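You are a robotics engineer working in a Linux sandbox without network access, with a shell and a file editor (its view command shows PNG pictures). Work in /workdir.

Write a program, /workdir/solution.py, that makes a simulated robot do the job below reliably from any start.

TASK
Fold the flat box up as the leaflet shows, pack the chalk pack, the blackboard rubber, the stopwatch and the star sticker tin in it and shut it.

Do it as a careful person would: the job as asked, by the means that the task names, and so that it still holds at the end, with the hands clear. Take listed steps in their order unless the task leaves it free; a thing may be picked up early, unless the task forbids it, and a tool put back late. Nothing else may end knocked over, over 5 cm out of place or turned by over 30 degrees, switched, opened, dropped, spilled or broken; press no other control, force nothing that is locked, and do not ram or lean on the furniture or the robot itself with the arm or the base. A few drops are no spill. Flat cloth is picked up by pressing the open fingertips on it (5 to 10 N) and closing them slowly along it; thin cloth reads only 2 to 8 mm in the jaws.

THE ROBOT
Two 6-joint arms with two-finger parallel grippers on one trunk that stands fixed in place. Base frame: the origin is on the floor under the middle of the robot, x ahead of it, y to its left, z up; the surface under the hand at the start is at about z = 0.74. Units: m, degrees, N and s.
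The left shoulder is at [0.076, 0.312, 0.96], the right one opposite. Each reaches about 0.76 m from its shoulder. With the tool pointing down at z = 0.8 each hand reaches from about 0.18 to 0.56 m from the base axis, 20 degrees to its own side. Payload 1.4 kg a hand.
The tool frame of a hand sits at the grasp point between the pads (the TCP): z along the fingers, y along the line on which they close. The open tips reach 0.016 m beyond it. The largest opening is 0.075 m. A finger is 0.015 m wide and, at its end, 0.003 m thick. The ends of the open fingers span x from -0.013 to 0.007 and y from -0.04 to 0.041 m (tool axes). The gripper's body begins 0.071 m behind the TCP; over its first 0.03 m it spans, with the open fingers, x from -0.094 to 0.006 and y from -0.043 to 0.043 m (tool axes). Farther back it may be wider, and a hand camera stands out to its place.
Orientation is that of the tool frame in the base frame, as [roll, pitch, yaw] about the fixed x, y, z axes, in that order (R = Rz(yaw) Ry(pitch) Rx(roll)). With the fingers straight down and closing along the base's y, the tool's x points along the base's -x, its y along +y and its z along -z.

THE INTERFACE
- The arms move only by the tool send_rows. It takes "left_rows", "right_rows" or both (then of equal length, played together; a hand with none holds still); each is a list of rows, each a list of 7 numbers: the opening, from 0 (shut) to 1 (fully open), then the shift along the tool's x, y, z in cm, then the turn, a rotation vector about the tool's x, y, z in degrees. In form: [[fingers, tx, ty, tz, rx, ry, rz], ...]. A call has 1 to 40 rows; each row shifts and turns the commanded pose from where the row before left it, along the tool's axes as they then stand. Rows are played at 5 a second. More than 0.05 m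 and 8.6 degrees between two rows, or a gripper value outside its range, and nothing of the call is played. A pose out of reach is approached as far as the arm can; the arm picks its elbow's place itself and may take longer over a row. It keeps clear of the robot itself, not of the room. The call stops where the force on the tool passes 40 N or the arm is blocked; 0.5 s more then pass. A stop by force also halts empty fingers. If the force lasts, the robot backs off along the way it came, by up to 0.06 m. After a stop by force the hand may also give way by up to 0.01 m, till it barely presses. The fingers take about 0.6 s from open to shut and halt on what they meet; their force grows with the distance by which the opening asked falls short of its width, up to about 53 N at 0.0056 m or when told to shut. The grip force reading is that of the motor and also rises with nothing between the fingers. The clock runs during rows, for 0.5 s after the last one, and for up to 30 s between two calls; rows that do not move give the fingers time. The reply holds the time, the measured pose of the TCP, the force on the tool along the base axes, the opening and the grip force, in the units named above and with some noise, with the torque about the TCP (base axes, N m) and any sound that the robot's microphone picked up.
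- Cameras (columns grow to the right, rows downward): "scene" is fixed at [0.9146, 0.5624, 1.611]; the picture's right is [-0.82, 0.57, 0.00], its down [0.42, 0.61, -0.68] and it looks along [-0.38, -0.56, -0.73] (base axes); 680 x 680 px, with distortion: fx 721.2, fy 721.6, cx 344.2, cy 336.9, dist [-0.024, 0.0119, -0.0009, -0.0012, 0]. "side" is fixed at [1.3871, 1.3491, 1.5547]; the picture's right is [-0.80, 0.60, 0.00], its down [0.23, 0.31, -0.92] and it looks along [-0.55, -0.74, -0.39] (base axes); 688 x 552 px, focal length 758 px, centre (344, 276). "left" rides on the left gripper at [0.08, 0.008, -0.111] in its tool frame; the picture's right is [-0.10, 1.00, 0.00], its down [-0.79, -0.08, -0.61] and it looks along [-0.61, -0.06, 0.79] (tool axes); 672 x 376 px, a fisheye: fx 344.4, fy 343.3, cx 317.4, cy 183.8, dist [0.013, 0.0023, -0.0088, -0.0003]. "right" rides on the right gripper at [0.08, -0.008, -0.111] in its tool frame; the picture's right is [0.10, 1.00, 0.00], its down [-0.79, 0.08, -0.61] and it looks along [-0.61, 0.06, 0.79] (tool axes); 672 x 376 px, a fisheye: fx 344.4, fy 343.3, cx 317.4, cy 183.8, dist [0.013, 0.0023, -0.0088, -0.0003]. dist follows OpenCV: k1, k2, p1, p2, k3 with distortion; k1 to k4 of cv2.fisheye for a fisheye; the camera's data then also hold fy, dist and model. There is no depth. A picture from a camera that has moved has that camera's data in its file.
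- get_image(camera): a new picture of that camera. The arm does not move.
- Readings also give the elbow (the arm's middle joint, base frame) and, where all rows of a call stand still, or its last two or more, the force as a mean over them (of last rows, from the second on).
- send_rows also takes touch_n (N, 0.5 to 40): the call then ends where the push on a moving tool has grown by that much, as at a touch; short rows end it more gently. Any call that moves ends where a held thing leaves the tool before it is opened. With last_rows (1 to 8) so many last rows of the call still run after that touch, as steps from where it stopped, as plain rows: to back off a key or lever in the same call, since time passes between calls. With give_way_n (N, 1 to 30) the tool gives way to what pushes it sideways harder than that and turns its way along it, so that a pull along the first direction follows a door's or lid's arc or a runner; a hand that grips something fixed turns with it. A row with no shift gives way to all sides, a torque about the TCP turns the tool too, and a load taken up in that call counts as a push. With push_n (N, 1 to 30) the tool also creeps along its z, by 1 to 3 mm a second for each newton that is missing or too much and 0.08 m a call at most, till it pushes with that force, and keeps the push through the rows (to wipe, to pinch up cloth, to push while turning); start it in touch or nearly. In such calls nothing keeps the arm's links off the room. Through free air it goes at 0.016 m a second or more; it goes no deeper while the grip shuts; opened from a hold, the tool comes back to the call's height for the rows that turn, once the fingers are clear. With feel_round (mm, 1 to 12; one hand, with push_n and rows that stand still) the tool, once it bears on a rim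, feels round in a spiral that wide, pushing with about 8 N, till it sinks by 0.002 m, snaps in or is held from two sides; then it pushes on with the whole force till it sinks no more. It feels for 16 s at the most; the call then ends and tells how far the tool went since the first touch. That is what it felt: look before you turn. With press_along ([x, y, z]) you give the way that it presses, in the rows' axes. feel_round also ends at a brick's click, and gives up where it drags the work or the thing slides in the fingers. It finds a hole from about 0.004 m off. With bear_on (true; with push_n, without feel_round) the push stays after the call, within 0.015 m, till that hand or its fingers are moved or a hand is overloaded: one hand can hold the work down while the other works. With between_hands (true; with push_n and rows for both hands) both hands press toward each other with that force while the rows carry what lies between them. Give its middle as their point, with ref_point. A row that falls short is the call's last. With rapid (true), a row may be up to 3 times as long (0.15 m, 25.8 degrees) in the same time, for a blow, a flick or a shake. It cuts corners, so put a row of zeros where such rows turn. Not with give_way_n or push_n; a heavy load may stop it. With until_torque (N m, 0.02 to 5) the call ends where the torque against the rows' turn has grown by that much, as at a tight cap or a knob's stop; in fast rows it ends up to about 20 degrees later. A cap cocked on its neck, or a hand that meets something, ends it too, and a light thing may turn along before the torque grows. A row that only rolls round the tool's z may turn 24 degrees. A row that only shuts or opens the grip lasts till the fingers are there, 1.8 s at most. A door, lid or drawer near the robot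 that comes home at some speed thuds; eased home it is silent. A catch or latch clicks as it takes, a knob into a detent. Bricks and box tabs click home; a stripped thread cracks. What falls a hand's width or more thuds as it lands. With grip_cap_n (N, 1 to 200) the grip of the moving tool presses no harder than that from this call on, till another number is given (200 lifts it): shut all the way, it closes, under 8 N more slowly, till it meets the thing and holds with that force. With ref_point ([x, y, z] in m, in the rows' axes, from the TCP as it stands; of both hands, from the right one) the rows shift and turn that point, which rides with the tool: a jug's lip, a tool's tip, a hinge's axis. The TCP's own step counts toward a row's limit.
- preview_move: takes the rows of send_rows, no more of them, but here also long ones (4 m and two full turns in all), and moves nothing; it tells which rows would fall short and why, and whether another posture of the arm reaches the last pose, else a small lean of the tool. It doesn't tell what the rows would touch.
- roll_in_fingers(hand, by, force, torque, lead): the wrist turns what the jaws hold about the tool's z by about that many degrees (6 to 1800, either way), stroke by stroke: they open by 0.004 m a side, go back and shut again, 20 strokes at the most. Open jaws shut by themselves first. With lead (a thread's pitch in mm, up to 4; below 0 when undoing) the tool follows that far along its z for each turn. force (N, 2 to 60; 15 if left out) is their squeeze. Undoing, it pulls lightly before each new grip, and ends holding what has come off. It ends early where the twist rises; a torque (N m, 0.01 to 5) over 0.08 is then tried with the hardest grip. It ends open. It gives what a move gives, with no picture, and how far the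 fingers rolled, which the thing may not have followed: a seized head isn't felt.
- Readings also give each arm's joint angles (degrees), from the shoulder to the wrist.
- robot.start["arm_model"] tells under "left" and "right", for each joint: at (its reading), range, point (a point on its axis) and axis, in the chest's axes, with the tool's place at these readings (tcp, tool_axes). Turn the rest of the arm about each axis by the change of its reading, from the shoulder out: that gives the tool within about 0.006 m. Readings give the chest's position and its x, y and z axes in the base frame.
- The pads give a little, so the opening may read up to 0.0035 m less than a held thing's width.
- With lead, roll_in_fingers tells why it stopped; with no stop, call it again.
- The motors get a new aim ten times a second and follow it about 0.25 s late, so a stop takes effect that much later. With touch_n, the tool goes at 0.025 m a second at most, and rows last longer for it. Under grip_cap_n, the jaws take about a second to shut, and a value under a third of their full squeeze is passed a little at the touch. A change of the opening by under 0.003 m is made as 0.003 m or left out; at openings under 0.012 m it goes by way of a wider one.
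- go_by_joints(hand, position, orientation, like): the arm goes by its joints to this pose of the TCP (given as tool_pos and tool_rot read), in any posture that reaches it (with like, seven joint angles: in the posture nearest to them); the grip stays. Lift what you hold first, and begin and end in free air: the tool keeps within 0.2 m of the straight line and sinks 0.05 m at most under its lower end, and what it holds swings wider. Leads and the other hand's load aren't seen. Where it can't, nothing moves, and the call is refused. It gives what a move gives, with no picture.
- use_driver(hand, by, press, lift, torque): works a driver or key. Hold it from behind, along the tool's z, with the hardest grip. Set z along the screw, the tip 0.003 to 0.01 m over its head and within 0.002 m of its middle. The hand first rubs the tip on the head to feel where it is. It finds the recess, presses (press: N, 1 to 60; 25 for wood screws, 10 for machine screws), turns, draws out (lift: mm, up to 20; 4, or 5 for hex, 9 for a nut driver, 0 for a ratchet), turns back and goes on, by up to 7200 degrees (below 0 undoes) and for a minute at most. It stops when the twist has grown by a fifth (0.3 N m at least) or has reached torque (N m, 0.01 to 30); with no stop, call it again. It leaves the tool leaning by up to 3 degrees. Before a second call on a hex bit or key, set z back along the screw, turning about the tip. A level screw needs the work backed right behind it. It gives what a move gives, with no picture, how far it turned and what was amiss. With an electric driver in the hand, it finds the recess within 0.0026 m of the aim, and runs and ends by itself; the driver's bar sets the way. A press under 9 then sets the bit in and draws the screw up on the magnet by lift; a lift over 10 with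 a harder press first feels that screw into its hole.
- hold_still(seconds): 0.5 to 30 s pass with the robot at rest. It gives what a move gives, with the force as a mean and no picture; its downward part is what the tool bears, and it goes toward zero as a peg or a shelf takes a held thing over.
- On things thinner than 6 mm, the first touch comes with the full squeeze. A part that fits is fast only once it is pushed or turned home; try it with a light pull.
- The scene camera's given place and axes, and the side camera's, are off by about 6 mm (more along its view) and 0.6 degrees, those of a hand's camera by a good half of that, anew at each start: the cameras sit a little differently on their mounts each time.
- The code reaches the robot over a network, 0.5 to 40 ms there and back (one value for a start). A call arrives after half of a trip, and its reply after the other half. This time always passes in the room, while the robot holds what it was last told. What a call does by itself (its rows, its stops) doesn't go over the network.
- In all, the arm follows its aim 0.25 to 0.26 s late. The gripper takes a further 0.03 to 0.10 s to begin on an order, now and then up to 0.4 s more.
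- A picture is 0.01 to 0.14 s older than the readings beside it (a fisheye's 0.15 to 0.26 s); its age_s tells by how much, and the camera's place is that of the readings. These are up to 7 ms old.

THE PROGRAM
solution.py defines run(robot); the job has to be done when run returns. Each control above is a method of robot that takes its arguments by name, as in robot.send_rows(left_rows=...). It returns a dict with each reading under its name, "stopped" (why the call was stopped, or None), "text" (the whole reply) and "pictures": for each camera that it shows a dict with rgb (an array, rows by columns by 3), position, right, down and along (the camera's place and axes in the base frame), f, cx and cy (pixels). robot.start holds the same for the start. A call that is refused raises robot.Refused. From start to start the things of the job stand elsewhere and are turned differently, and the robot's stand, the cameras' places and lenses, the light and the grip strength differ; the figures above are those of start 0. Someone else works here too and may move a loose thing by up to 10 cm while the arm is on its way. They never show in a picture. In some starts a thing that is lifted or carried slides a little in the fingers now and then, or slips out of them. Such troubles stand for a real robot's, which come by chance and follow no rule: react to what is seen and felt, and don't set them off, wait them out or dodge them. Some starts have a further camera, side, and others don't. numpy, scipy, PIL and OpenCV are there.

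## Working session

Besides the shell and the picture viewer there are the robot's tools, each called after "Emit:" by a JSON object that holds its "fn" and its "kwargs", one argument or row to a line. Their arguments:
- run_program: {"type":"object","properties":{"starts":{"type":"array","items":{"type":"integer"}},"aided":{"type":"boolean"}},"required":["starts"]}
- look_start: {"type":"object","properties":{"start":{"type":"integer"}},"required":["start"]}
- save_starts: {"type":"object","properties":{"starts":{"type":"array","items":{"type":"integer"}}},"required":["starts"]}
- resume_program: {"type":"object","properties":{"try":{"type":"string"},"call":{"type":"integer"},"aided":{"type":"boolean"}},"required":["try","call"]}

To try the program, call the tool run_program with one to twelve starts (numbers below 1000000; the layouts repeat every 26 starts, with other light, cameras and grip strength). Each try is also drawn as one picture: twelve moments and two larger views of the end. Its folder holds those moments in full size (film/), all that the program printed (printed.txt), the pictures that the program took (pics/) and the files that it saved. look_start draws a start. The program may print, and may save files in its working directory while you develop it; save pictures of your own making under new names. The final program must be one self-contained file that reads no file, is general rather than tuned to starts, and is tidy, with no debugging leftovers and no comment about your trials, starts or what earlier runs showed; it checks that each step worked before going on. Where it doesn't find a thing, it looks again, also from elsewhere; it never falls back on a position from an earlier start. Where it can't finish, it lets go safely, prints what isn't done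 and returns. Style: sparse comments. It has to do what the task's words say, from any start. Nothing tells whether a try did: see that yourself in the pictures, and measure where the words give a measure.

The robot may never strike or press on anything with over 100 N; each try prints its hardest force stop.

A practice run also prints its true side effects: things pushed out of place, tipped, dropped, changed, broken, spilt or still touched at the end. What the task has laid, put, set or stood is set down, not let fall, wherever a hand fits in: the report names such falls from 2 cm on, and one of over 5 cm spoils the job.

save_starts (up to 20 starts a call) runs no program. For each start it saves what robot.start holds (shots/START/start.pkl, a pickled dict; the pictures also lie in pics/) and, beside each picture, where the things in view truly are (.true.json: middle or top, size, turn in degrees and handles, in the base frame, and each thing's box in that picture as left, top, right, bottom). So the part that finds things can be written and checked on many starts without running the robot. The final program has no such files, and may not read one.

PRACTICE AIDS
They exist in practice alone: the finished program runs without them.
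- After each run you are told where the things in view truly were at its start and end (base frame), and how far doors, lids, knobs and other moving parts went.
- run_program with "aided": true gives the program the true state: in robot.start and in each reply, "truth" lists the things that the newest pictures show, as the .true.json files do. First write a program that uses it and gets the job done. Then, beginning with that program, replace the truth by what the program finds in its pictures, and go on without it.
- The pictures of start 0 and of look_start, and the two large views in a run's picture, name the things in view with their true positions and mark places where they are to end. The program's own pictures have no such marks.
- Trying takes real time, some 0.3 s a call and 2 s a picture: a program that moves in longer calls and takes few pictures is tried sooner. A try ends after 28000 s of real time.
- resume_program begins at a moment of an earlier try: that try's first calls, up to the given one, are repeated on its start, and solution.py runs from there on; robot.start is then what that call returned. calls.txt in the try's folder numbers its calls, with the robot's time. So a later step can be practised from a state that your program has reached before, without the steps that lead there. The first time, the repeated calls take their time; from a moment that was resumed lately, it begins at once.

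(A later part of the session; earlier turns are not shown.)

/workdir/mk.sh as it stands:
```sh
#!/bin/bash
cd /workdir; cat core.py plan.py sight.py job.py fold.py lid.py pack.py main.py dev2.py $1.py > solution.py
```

```bash
cd /workdir && ls && cat t7.sh && cat lid.py
```

```text
a1.py
a2.py
a3.py
bak
cal0.py
cal1.py
cal14.pkl
cal14b.pkl
cal2.py
core.py
dbg1.py
dev.py
dev2.py
devbot.py
e1.py
e10.py
e11.py
e12.py
e13.py
e2.py
e3.py
e4.py
e5.py
e6.py
e7.py
e8.py
e9.py
ed.py
ev.sh
f.sh
fin.py
fit0.py
fit1.py
fit14.pkl
fitcol.py
fitcol2.py
fitcol3.py
fold.py
g.sh
inbox.py
it.py
it2.py
it3.py
it4.py
it5.py
it6.py
it7.py
it8.py
it9.py
job.py
kin0.py
lay.py
lg.py
lg2.py
lg3.py
lg4.py
lg5.py
lg6.py
lib0.py
lib1.py
lid.py
main.py
mk.sh
mock.py
mock2.py
mos.py
old_core.py
old_plan.py
p1.py
pack.py
pics
places.py
plan.py
runs
sc.py
sc2.py
sc3.py
scan1.py
scan2.py
scan3.py
scan4.py
scan5.py
scan6.py
sheet.py
shots
show.py
sight.py
solution.py
st1.py
start0
steps.py
sv1.py
sv2.py
sv3.py
sv4.py
sv5.py
sv6.py
t1.py
t2.py
t3.py
t4.py
t5.py
t5.sh
t6.py
t7.py
t7.sh
t8.py
t9.py
tl.py
tr.py
v
vt.py
wb1.py
x1.py
x2.py
x3.py
x4.py
x5.py
x6.py
x7.py
x8.py
#!/bin/bash
cd /workdir; ./mk.sh x7; echo "RUN,CALL,WIDTH=$1" >> solution.py


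# ---------------------------------------------------------------- back wall and lid

BACK_PLACE = (0.388, -0.12, -124)
FLAP_PLACES = {'right wing': (0.37, -0.115, -128), 'tuck': (0.365, -0.09, -160), 'left wing': (0.362, -0.088, -82)}
LAST_PLACE = (0.355, -0.095, -113)
POISED, BENT, NEARLY_SHUT = 116, 130, 157  # angles of the lid from the table
PINCH_TIME = 4.5  # leaves the tuck just far enough over square to pass the front wall
WINGS_IN = {'back': (91, 0), 'left wing': (88, 0), 'right wing': (88, 0)}
SHUT = {**WINGS_IN, 'lid': (91, 0), 'tuck': (100, 0)}
AJAR = {**WINGS_IN, 'lid': (72, 8), 'tuck': (100, 0)}
OPEN = {'back': (52, 15), 'lid': (32, 15), 'tuck': (100, 10), 'left wing': (72, 8), 'right wing': (72, 8)}


def swung(box, angle, share=0.77):
    """The box with its lid at this angle from the table; the back wall takes a share of the change till it is upright."""
    back = min(90, box.angles['back'] + (angle - swing(box)) * share)
    return box.folded({'back': back, 'lid': angle - back})


def clear(arm, paths, stages, skip=()):
    """How far each path keeps the hand, its pads apart, from the box as it stands at each of its aims."""
    balls = Sweep(arm, [aim for path in paths for aim in path]).balls[:, ABOVE_PADS].reshape(len(paths), len(stages), -1, 3)
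    return np.min([(stage.distance(balls[:, i], skip) - RADII[ABOVE_PADS]).min(1) for i, stage in enumerate(stages)], 0)


def astride(box, first_lean, last_lean):
    """The right hand astride the lid's edge: one fingertip behind the lid, the other so far out and ahead of it."""
    def at(angle, out=52, ahead=30, force=(0, 0, 0)):
        lean, width = np.interp(angle, [60, 115], [first_lean, last_lean]), np.hypot(out, ahead) * MM
        R = box.R @ turn(Y, 12) @ turn(X, lean) @ attitude(180 + np.degrees(np.arctan2(out, ahead)))
        down = -box.R @ rising(max(angle, 90 + lean), Y)[0] * 0.056
        return Aim(swung(box, angle).point((68, 298.5, 0), 'lid') + down, R, width, box.R @ force, TIP + (0.007, width / 2, 0))
    return at


def on_left_wing(box, flip, out, lean):
    """The left hand's shut fingertips on the outer face of the left wing."""
    def at(angle, wing, force=0):
        z = box.R @ unit(np.r_[np.tan(np.radians([out, lean])), -1])
        x = unit(np.cross(box.R @ X, z)) * flip
        tip = swung(box, angle).folded({'left wing': wing}).point((-117, 250, -2.5), 'left wing')
        return Aim(tip, np.column_stack([x, np.cross(z, x), z]), 0, box.R @ X * force)
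    return at


class Lidder(Folder):
    seated = False  # the fingertip has felt the lid go all the way down

    def with_front_held(self, options, stages):
        return self.teamwork(options, lambda arm, worker, _: self.front_holder(arm, worker, stages))

    def raise_back(self):
        """Lift the box by its front to get a finger under a wing, and fold up the back wall with the lid."""
        box = self.box
        ups = [box.folded({'back': min(a, 90), 'lid': max(a - 90, 0)}) for a in np.linspace(min(swing(box) + 23, 50), 115, 9)]
        downs = [box.folded({'back': back, 'lid': 13}) for back in (90, 70, 50, 37)]

        def plan(y, lean, trail):
            def at(stage, force=0):
                z = box.R @ attitude(0, lean, np.interp(swing(stage), [65, 115], [0, trail]))[:, 2]
                _, along, inward = stage.frame('lid')[0].T
                across = unit(np.cross(along, z))
                tip = stage.point((138, y, 0), 'lid') + 0.04 * (z - max(z @ inward, 0) * inward)
                return Aim(tip, np.column_stack([np.cross(across, z), across, z]), SPAN, force * across, TIP - Y * SPAN / 2)

            up = [at(ups[0])] + [at(stage, 3) for stage in ups]
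            down = [at(stage, force) for stage, force in zip(downs, (1.5, 1, 0, 0))]
            return up[0].but(box.R @ X * 0.042), up, down + [backed(down[-1], 0.07)]

        options = []
        for y, lean, trail in product((210, 240), (48, 42), (0, 15, 30)):
            beside, up, down = parts = plan(y, lean, trail)
            gap = clear(self.right, [up[1:]], ups, ['right wing'])[0]
            options.append((self.right, [beside, *up[1::2], down[-1]], max(-gap, 0) + 4e-4 * (48 - lean) + 1e-4 * trail, parts))
        room, arm, (beside, up, down), grip = self.with_front_held(options, [ups[-2]])
        yield room
        self.approach({self.left: backed(grip, 0.05), arm: beside.but(0.05 * Z)})
        take(self.left, grip)
        arm.move(beside)
        held = slack(self.left.aim)
        self.left.move(about(held, box.point((0, -86.5, 0)), box.R @ X, 8).but(0.03 * Z))
        arm.move(up[0])
        self.expect({'back': (40, 25), 'lid': (12, 10)})
        self.left.move(held, held.but(force=-12 * Z))
        arm.move(*up)
        self.bot.wait(8)
        arm.move(*down)
        let_go(self.left)

    def fold_flap(self, name):
        """Take a wing or the tuck flap by its faces and bend it well over, swinging the lid where that makes room."""
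        box, now, out = self.box, self.box.angles[name], PANELS[name][1]
        arm = self.left if 'left' in name else self.right
        if name == 'tuck':
            spots, along, slants, swings = [(-20, 318), (20, 318)], X, range(30, 106, 15), (-20, 0, 20)
        else:
            spots, along, slants, swings = [(117 * out[0], y) for y in (225, 250)], Y, (40, 55, 70, 90), (0, 20, 40)
        grips = []
        for spot, slant, flip in product(spots, slants, (1, -1)):
            z = -heading(slant)[:2] @ [along, out]
            grips.append(((*spot, MID), np.column_stack([np.cross(flip * Z, z), flip * Z, z])))
        options = []
        for top, change in product((136, 128, 119), swings):
            stages = [swung(box, swing(box) + change * t, 0.7).folded({name: now + (top - now) * t})
                      for t in np.linspace(0, 1, 6)]
            stages.append(box.folded({name: SET * top}))
            paths = [[stage.aim(*grip, name=name) for stage in stages] for grip in grips]
            for grip, path, gap in zip(grips, paths, clear(arm, paths, stages, [name])):
                cost = 5e-5 * abs(change) + 4e-4 * (136 - top) + 2 * max(-0.001 - gap, 0)
                ends = [backed(path[i], 0.035, width=0.05) for i in (0, -1)]
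                options.append((arm, path[::2] + path[5:6] + ends, cost, (grip, top, change)))
        room, _, (grip, top, change), hold = self.with_front_held(options, [swung(box, swing(box) + max(swings))])
        yield room

        def at(angle, share):
            return swung(box, swing(box) + change * share, 0.7).folded({name: angle}).aim(*grip, name=name)

        first = at(now, 0).but(width=0.05)
        self.approach({arm: backed(first, 0.035), self.other(arm): backed(hold, 0.05)})
        take(self.other(arm), hold, 6)
        self.expect({name: (now, 20), 'back': (box.angles['back'], 8), 'lid': (box.angles['lid'], 6)})
        take(arm, first)
        self.expect({name: (SET * top, 45), 'back': (box.angles['back'], 8), 'lid': (box.angles['lid'], 6)})
        arm.move(*[at(now + (top - now) * t, t) for t in np.linspace(0, 1, 16)])
        self.bot.wait(20)
        arm.move(*[at(top * (SET + (1 - SET) * t), t) for t in np.linspace(1, 0, 7)])
        let_go(arm, 40, 0.035)
        let_go(self.other(arm))

    def crease_tuck(self):
        """Get astride the flap's crease and pinch the flap flat on the lid, so that it will pass the front wall."""
        box, start = self.box, swing(self.box)

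        def plan(camera, x, top, slant):
            R = box.R @ turn(X, top - 90) @ attitude(camera, slant, 180)
            behind = -np.sign(box.R @ rising(top, Y)[1] @ R[:, 1]) * Y

            def at(angle, depth, width=75):
                tip = swung(box, angle).point((x, 300, -1), 'lid') - box.R @ rising(max(angle, top), Y)[0] * depth * MM
                return Aim(tip, R, width * MM, at=TIP + behind * width * MM / 2)

            up = [backed(at(start - 4, 22), 0.06)] + [at(angle, 16) for angle in np.linspace(start - 4, top + 40, 7)]
            down = [at(top + more, depth, width) for more, depth, width in
                    ((40, 15, 62), (40, 15, 50), (40, 15, 38), (30, 18, 34), (18, 24, 30), (8, 31, 25), (0, 42, 21), (0, 48, 21))]
            away = [at(top, 46, 30), at(top, 44, 50), at(top - 4, 36), at(start, 20), at(start - 3, -20)]
            return up, down, away

        options = []
        for camera, x, top, slant in product((0, 180), (-40, 0, 40), (54, 61), (-15, 0, 15, 30)):
            up, down, away = parts = plan(camera, x, top, slant)
            options.append((self.right, up[:2] + up[3::2] + down[2::5] + away[-1:], 5e-4 * (top - 54) + 1e-4 * abs(slant), parts))
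        room, arm, (up, down, away), hold = self.with_front_held(options, [swung(box, 99)])
        yield room
        self.approach({arm: up[0], self.left: backed(hold, 0.05)})
        take(self.left, hold, 6)
        self.expect({'tuck': (100, 30), 'back': (41, 12), 'lid': (12, 12)})
        arm.move(*up, step=0.015, persist=1)
        arm.move(*down, step=0.006, persist=1)
        arm.move(*widths(down[-1].but(p=down[-1].tcp, at=(0, 0, 0)), 0, 0, 0, 0), grip_cap_n=200, persist=2)
        self.bot.wait(PINCH_TIME)
        arm.move(*away, persist=2)
        let_go(self.left)

    def shut_lid(self):
        """Push the lid over with a fingertip while two others keep its wings in, and press it home."""
        box, left, right, start = self.box, self.left, self.right, swing(self.box)
        options = []
        for first_lean, last_lean in product((0, 12, 24), (0, 10)):
            push = astride(box, first_lean, last_lean)
            late = [push(POISED, 29, 34), push(NEARLY_SHUT, 29, 40), push(182, 52, 0, -20 * Z)]
            early = [push(start - 6).but(HOVER), push(start - 6), push(90), push(BENT)]
            room = min(margins(right, [late], self.around)[0], 0.02)
            options.append((right, early, 1e-4 * (first_lean + 2 * last_lean) - room, (push, late, room)))
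        if start > BENT:
            push, _, room = min(options, key=lambda option: option[2])[3]
            yield room
            self.approach({right: push(start - 10, 52, 0).but(0.03 * Z)})
            return self.press_home(push)
        held_room, _, (push, late, room), stop = self.teamwork(options, lambda arm, worker, _: self.backstop(arm, worker))
        wings = [on_left_wing(box, *choice) for choice in product((1, -1), (15, 25), (0, 15, 30))]
        paths = [[wing(POISED, 74).but(-0.035 * box.R @ X), wing(POISED, 92, 4), wing(NEARLY_SHUT, 92, 4)] for wing in wings]
        rooms = np.minimum(margins(left, paths, self.around, Sweep(right, late[:2])), 0.02)
        best = np.argmax(rooms - [1.5e-4 * lean_of(path[0]) for path in paths] + self.whims(len(paths)))
        yield min(held_room, room, rooms[best])
        self.approach({right: push(start - 6).but(HOVER), left: backed(stop, 0.04)})
        self.bot.move({left: [stop], right: [push(start - 6)]})
        self.expect(OPEN)
        try:
            self.bend_lid(push, start)
            self.go({left: paths[best][0]})
            self.swing_over(push, wings[best])
        except Again:
            self.draw_back(push)
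            raise
        self.press_home(push)

    def backstop(self, arm, worker):
        """Where shut fingertips before the front wall keep the box from sliding while the lid comes over, and their room."""
        stops = [self.box.aim((x, -95, 22), attitude(camera, lean, toward))
                 for x, camera, lean, toward in product((0, 30), range(0, 360, 30), (25, 35, 45), (-100, -125, -150))]
        room = margins(arm, [[stop, backed(stop, 0.04)] for stop in stops], self.around, worker)
        sweep = Sweep(arm, stops)
        room = np.min([room, sweep.gap_from(self.box, ABOVE_PADS) + 0.012]
                      + [sweep.gap_from(swung(self.box, a), skip=FRONT) - 0.004 for a in (110, 120, BENT)], 0)
        best = np.argmax(np.minimum(room, 0.02) - [1e-4 * lean_of(stop) for stop in stops])
        return stops[best], room[best]

    def lid_angle(self):
        """The lid's angle from the table, by the fingertip behind it."""
        _, y, z = self.box.local(self.right.tip(self.right.aim.at))
        return np.degrees(np.arctan2(z - 50, y - 88))

    def bend_lid(self, push, start):
        """Crease the lid while the box can't slide, so that it takes little force from then on."""
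        self.right.busy = True
        self.right.move(*[push(a, force=a / 45 * rising(a, Y)[1]) for a in np.linspace(start, BENT, 8)], step=0.015)
        self.bot.wait(8)
        self.right.move(push(POISED))
        self.box = swung(self.box, POISED)
        self.left.move(backed(self.left.aim, 0.04))

    def swing_over(self, push, wing):
        left, right, outward = self.left, self.right, -self.box.R @ X
        self.bot.move({right: [push(POISED, 40, 32)], left: [wing(POISED, 74)]})
        for a in range(POISED, 183, 7):
            ahead, force = np.interp(a, [POISED, NEARLY_SHUT], [32, 40]), 2 * rising(a, Y)[1] * (a > POISED) - 3.5 * X - Z
            level = min(a, self.lid_angle() + 7, NEARLY_SHUT)
            self.bot.move({right: [push(a, 29, ahead, force)], left: [wing(level, 95, 4.5)]}, persist=2)
            if self.lid_angle() > NEARLY_SHUT - 5:
                away = [slack(left.aim).but(by) for by in (0.03 * outward, 0.06 * outward + 0.02 * Z)]
                onto = [push(NEARLY_SHUT + 3, 40, 36, -3 * Z), push(NEARLY_SHUT + 5, 52, 0, -4 * Z)]
                self.bot.move({right: onto, left: away}, persist=2)
                return
        raise Again('the lid jams')

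    def draw_back(self, push):
        """Let the lid swing open against the fingertip."""
        self.left.move(slack(self.left.aim).but(self.box.R @ [-0.025, -0.01, 0.01]), persist=1)
        angles = np.linspace(min(self.lid_angle(), NEARLY_SHUT), 45, 8)
        self.right.move(*[push(a) for a in angles], push(45).but(HOVER), persist=1)
        self.right.busy = False
        self.expect(OPEN)

    def press_home(self, push):
        self.expect(SHUT, AJAR, OPEN)
        for a, weight in ((166, 5), (171, 8), (176, 12), (182, 20)):
            self.right.move(push(a, 52, 0, -weight * Z), step=0.004, persist=1)
        self.bot.wait(15)
        self.seated = 0.03 < self.right.tip(self.right.aim.at)[2] - TABLE < 0.05
        self.right.move(*lift_off(self.right))

    def lid_flaps(self):
        self.achieve('folding up the back wall', self.raise_back, lambda now: now['back'] + now['lid'] > 42, BACK_PLACE)
        for name, place in FLAP_PLACES.items():
            self.achieve(f'folding in the {name}', lambda: self.fold_flap(name), lambda now: now[name] > 63, place)
            if name == 'tuck':
                self.achieve('creasing the tuck', self.crease_tuck, lambda now: now['tuck'] > 92, place)

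    def close(self):
        self.achieve('shutting the lid', self.shut_lid, lambda now: self.seated and now['back'] + now['lid'] > 176.5, LAST_PLACE)
```

```bash
cd /workdir && cat x7.py && ./t7.sh "'094_start99',635,5.0" && tail -5 solution.py
```

```text
def run(robot):
    global QUIET,PINCH_TIME
    job=begin(robot,Packer,RUN,CALL);PINCH_TIME=WIDTH;QUIET=True
    try:
        job.lid_flaps();job.pack();job.close()
    except Exception: print(err())
    finally:
        finish(job,False)
        _print(' | '.join(re.sub(r'd\(.*?\)\S+| Rw=\d+| Lw=\d+|\|l .*?(?=\||$)|\(.*?\)|  \. ','',l) for l in MOVES if ' tk=1[456]' and re.search(' tk=1[456]',l)))
        _print('\n'.join(l for l in MOVES if 'look' in l and 'tk=' in l or not l.startswith('  look') and not l.startswith('pack') and not l.startswith('  .') and not re.match('    (left|right) ',l)))
    finally:
        finish(job,False)
        _print(' | '.join(re.sub(r'd\(.*?\)\S+| Rw=\d+| Lw=\d+|\|l .*?(?=\||$)|\(.*?\)|  \. ','',l) for l in MOVES if ' tk=1[456]' and re.search(' tk=1[456]',l)))
        _print('\n'.join(l for l in MOVES if 'look' in l and 'tk=' in l or not l.startswith('  look') and not l.startswith('pack') and not l.startswith('  .') and not re.match('    (left|right) ',l)))
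RUN,CALL,WIDTH='094_start99',635,5.0
```

Emit:
{"fn": "resume_program", "kwargs": {
  "try": "094_start99",
  "call": 635,
  "aided": true
}}

```text
start 99: the program ran to its end; ended at 1423 s after 361 calls; force stops 0; side effects: desk tray was pushed out of place; picture: runs/107_start99/film.png
truly, at the start (base frame, m): flat box middle [0.382, -0.114, 0.741], turned -128.0 degrees; chalk pack middle [0.654, 0.284, 0.754], turned -44.0 degrees; flat box inside top [0.383, -0.115, 0.743], turned -128.0 degrees; blackboard rubber middle [0.587, 0.219, 0.754], turned -51.0 degrees; stopwatch middle [0.732, 0.202, 0.753], turned -37.0 degrees; star sticker tin middle [0.661, 0.138, 0.753], turned -62.0 degrees; flat box front wall middle [0.294, -0.046, 0.741], turned to -0.0 degrees (shut 90.0, open 0.0); flat box right side middle [0.305, -0.214, 0.741], turned to 0.0 degrees (shut 90.0, open 0.0); flat box right front ear middle [0.216, -0.145, 0.741], turned to -0.0 degrees (shut 90.0, open 0.0); flat box wall top middle [0.272, -0.029, 0.741], turned to -0.0 degrees (shut 90.0, open 0.0); flat box inner wall middle [0.25, -0.013, 0.741], turned to -0.0 degrees (shut 90.0, open 0.0); flat box back wall middle [0.47, -0.182, 0.741], turned to -0.0 degrees (shut 90.0, open 0.0); flat box right back ear middle [0.393, -0.282, 0.741], turned to 0.0 degrees (shut 90.0, open 0.0); flat box left side middle [0.459, -0.015, 0.741], turned to 0.0 degrees (shut 90.0, open 0.0); flat box left front ear middle [0.37, 0.054, 0.741], turned to -0.0 degrees (shut 90.0, open 0.0); flat box left back ear middle [0.547, -0.082, 0.741], turned to 0.0 degrees (shut 90.0, open 0.0)
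truly, at the end (base frame, m): flat box middle [0.35, -0.104, 0.741], turned -120.0 degrees; chalk pack middle [0.346, -0.053, 0.753], turned -120.0 degrees; flat box inside top [0.351, -0.104, 0.743], turned -120.0 degrees; blackboard rubber middle [0.399, -0.085, 0.753], turned -120.0 degrees; stopwatch middle [0.313, -0.149, 0.759], turned -110.0 degrees; star sticker tin middle [0.36, -0.168, 0.752], turned -108.0 degrees; flat box right lid wing middle [0.304, -0.19, 0.768], turned to 87.9 degrees (shut 90.0, open 0.0); flat box right side middle [0.3, -0.192, 0.766], turned to 90.3 degrees (shut 90.0, open 0.0); flat box left side middle [0.4, -0.015, 0.766], turned to 90.2 degrees (shut 90.0, open 0.0); flat box left lid wing middle [0.4, -0.02, 0.768], turned to 87.9 degrees (shut 90.0, open 0.0); flat box lid middle [0.354, -0.106, 0.787], turned to 92.2 degrees (shut 90.0, open 0.0); flat box right back ear middle [0.386, -0.209, 0.766], turned to 90.0 degrees (shut 90.0, open 0.0); flat box left front ear middle [0.313, 0.0, 0.766], turned to 89.6 degrees (shut 90.0, open 0.0); flat box wall top middle [0.277, -0.062, 0.791], turned to 82.1 degrees (shut 90.0, open 0.0); flat box back wall middle [0.425, -0.146, 0.766], turned to 90.4 degrees (shut 90.0, open 0.0); flat box lid flap middle [0.287, -0.068, 0.763], turned to 101.8 degrees (shut 90.0, open 0.0)
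truly, parts that move: flat box front wall turns from 90 (shut) to 0 (open) degrees: -0 at the start, -0 to 90.1 on the way, 89.5 at the end; flat box right side turns from 90 (shut) to 0 (open) degrees: 0 at the start, 0 to 90.3 on the way, 90.3 at the end; flat box right front ear turns from 90 (shut) to 0 (open) degrees: -0 at the start, -0 to 89.6 on the way, 89.6 at the end; flat box wall top turns from 90 (shut) to 0 (open) degrees: -0 at the start, -0 to 82.3 on the way, 82.1 at the end; flat box inner wall turns from 90 (shut) to 0 (open) degrees: -0 at the start, -0 to 98.9 on the way, 97 at the end; flat box back wall turns from 90 (shut) to 0 (open) degrees: -0 at the start, -0 to 90.5 on the way, 90.4 at the end; flat box right back ear turns from 90 (shut) to 0 (open) degrees: 0 at the start, 0 to 90 on the way, 90 at the end; flat box left side turns from 90 (shut) to 0 (open) degrees: 0 at the start, 0 to 90.2 on the way, 90.2 at the end
real s 545 cpu 47  lw:c sst:cs!
#649  B=50 tk=156 |r  F w20
creasing the tuck at (365,-103,207)
  look v3 s0.78 (366,-102,-153) #661 t1048 d(-4,10)-1 B=40/51? lid=4/7 tk=104/102
folding in the left wing at (366,-102,207)
    star sticker tin 0.90
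    stopwatch 0.90
    blackboard rubber 0.74
    chalk pack 0.88
    tray 19 -80 23 0
    star sticker tin 0.89
    stopwatch 0.89
    blackboard rubber 0.73
    chalk pack 0.88
    star sticker tin 17 28
    star sticker tin 0.73
    high 5
    stopwatch 0.90
    blackboard rubber 0.74
    chalk pack 0.88
    stopwatch 16 28
    stopwatch 0.81
    high 3
    blackboard rubber 0.73
    chalk pack 0.88
    blackboard rubber 14 10
    blackboard rubber 0.77
    high 7
    chalk pack 0.89
    chalk pack 11 10
    chalk pack 0.77
    high 7
shutting the lid at (353,-96,247)
  look v3 s0.58 (342,-94,-118) #996 t1423 d(5,12)-2 B=91/90 lid=92/92 tk=100/102 Lw=88/88 Rw=88/88
real s 545 cpu 47  lw:c sst:cs!
```

```bash
cd /workdir && ls runs | tail -20 && ls runs/103_start110 && grep -l "lid flap" runs/10[23]_*/* 2>/dev/null | head; cat ev.sh
```

```text
102_start100
102_start101
102_start104
102_start109
102_start53
102_start93
102_start96
102_start99
103_start110
103_start111
103_start112
103_start113
103_start114
103_start115
103_start116
103_start117
104_start99
105_start99
106_start99
107_start99
calls.txt
film
film.png
pics
printed.txt
solution.py
runs/102_start100/log.pkl
runs/102_start100/solution.py
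runs/102_start101/log.pkl
runs/102_start101/solution.py
runs/102_start104/log.pkl
runs/102_start104/solution.py
runs/102_start109/log.pkl
runs/102_start109/solution.py
runs/102_start53/log.pkl
runs/102_start53/solution.py
#!/bin/bash
for r in /workdir/runs/$1_*; do echo ${r##*/}; grep -E '^    [a-zA-Z]|STOP|thud' $r/moves.txt | grep -vE '^    (left|right) -?[0-9]|^    (chalk|black|stopw|star)[a-z ]* [0-9. ]+$|I=(89|90) T.*held thing' | cut -c1-${W:-170}; done
```

```bash
cd /workdir && for r in runs/102_* runs/092_* runs/093_*; do echo -n "$r "; tail -3 $r/moves.txt | grep -o ' tk=[0-9/]*' | tail -1; done; ./t7.sh "'094_start99',635,1.0"
```

```text
runs/102_start100  tk=103
runs/102_start101  tk=103
runs/102_start104  tk=103
runs/102_start109  tk=103
runs/102_start53  tk=103
runs/102_start93  tk=103
runs/102_start96  tk=103
runs/102_start99  tk=103
runs/092_start53  tk=103
runs/092_start58  tk=103
runs/092_start59  tk=103
runs/092_start61  tk=103
runs/092_start62  tk=103
runs/092_start74  tk=103
runs/092_start76  tk=103
runs/092_start89  tk=103
runs/093_start80  tk=103
runs/093_start81  tk=103
runs/093_start82  tk=103
runs/093_start86  tk=103
runs/093_start90  tk=103
runs/093_start91  tk=103
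runs/093_start92  tk=103
runs/093_start98  tk=103
```

Emit:
{"fn": "resume_program", "kwargs": {
  "try": "094_start99",
  "call": 635,
  "aided": true
}}

```text
start 99: the program ran to its end; ended at 1413 s after 359 calls; force stops 0; side effects: desk tray was pushed out of place; picture: runs/108_start99/film.png
truly, at the start (base frame, m): flat box middle [0.382, -0.114, 0.741], turned -128.0 degrees; chalk pack middle [0.654, 0.284, 0.754], turned -44.0 degrees; flat box inside top [0.383, -0.115, 0.743], turned -128.0 degrees; blackboard rubber middle [0.587, 0.219, 0.754], turned -51.0 degrees; stopwatch middle [0.732, 0.202, 0.753], turned -37.0 degrees; star sticker tin middle [0.661, 0.138, 0.753], turned -62.0 degrees; flat box front wall middle [0.294, -0.046, 0.741], turned to -0.0 degrees (shut 90.0, open 0.0); flat box right side middle [0.305, -0.214, 0.741], turned to 0.0 degrees (shut 90.0, open 0.0); flat box right front ear middle [0.216, -0.145, 0.741], turned to -0.0 degrees (shut 90.0, open 0.0); flat box wall top middle [0.272, -0.029, 0.741], turned to -0.0 degrees (shut 90.0, open 0.0); flat box inner wall middle [0.25, -0.013, 0.741], turned to -0.0 degrees (shut 90.0, open 0.0); flat box back wall middle [0.47, -0.182, 0.741], turned to -0.0 degrees (shut 90.0, open 0.0); flat box right back ear middle [0.393, -0.282, 0.741], turned to 0.0 degrees (shut 90.0, open 0.0); flat box left side middle [0.459, -0.015, 0.741], turned to 0.0 degrees (shut 90.0, open 0.0); flat box left front ear middle [0.37, 0.054, 0.741], turned to -0.0 degrees (shut 90.0, open 0.0); flat box left back ear middle [0.547, -0.082, 0.741], turned to 0.0 degrees (shut 90.0, open 0.0)
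truly, at the end (base frame, m): flat box middle [0.349, -0.105, 0.741], turned -118.0 degrees; chalk pack middle [0.345, -0.057, 0.753], turned -119.0 degrees; flat box inside top [0.351, -0.105, 0.743], turned -118.0 degrees; blackboard rubber middle [0.398, -0.088, 0.753], turned -118.0 degrees; stopwatch middle [0.313, -0.148, 0.759], turned -101.0 degrees; star sticker tin middle [0.359, -0.165, 0.752], turned -111.0 degrees; flat box right lid wing middle [0.305, -0.192, 0.768], turned to 87.9 degrees (shut 90.0, open 0.0); flat box right side middle [0.301, -0.194, 0.766], turned to 90.2 degrees (shut 90.0, open 0.0); flat box left side middle [0.397, -0.015, 0.766], turned to 90.2 degrees (shut 90.0, open 0.0); flat box left lid wing middle [0.397, -0.019, 0.768], turned to 87.9 degrees (shut 90.0, open 0.0); flat box lid middle [0.353, -0.107, 0.787], turned to 92.1 degrees (shut 90.0, open 0.0); flat box right back ear middle [0.388, -0.209, 0.766], turned to 90.1 degrees (shut 90.0, open 0.0); flat box left front ear middle [0.309, -0.002, 0.766], turned to 89.6 degrees (shut 90.0, open 0.0); flat box wall top middle [0.275, -0.065, 0.791], turned to 82.5 degrees (shut 90.0, open 0.0); flat box back wall middle [0.425, -0.145, 0.766], turned to 90.4 degrees (shut 90.0, open 0.0); flat box lid flap middle [0.284, -0.07, 0.764], turned to 97.3 degrees (shut 90.0, open 0.0)
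truly, parts that move: flat box front wall turns from 90 (shut) to 0 (open) degrees: -0 at the start, -0 to 90 on the way, 89.5 at the end; flat box right side turns from 90 (shut) to 0 (open) degrees: 0 at the start, 0 to 90.3 on the way, 90.2 at the end; flat box right front ear turns from 90 (shut) to 0 (open) degrees: -0 at the start, -0 to 89.6 on the way, 89.6 at the end; flat box wall top turns from 90 (shut) to 0 (open) degrees: -0 at the start, -0 to 82.7 on the way, 82.5 at the end; flat box inner wall turns from 90 (shut) to 0 (open) degrees: -0 at the start, -0 to 98.8 on the way, 96.6 at the end; flat box back wall turns from 90 (shut) to 0 (open) degrees: -0 at the start, -0 to 90.5 on the way, 90.4 at the end; flat box right back ear turns from 90 (shut) to 0 (open) degrees: 0 at the start, 0 to 90.1 on the way, 90.1 at the end; flat box left side turns from 90 (shut) to 0 (open) degrees: 0 at the start, 0 to 90.2 on the way, 90.2 at the end
real s 588 cpu 41  lw:c sst:cs!
#649  B=50 tk=159 |r  F w18
creasing the tuck at (365,-103,207)
  look v3 s0.77 (366,-101,-153) #661 t1044 d(-4,11)-1 B=39/52? lid=4/7 tk=99/98
folding in the left wing at (366,-101,207)
    star sticker tin 0.89
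    stopwatch 0.90
    blackboard rubber 0.74
    chalk pack 0.88
    tray 19 -80 23 0
    star sticker tin 0.90
    stopwatch 0.90
    blackboard rubber 0.74
    chalk pack 0.88
    star sticker tin 17 28
    star sticker tin 0.71
    high 7
    stopwatch 0.90
    blackboard rubber 0.73
    chalk pack 0.87
    stopwatch 16 28
    stopwatch 0.81
    high 4
    blackboard rubber 0.73
    chalk pack 0.88
    blackboard rubber 14 10
    blackboard rubber 0.77
    high 6
    chalk pack 0.88
    chalk pack 11 10
    chalk pack 0.77
    high 5
shutting the lid at (353,-97,247)
  look v3 s0.54 (342,-96,-117) #994 t1412 d(5,10)-1 B=91/90 lid=92/92 tk=100/97 Lw=88/88 Rw=88/88
real s 588 cpu 41  lw:c sst:cs!
```

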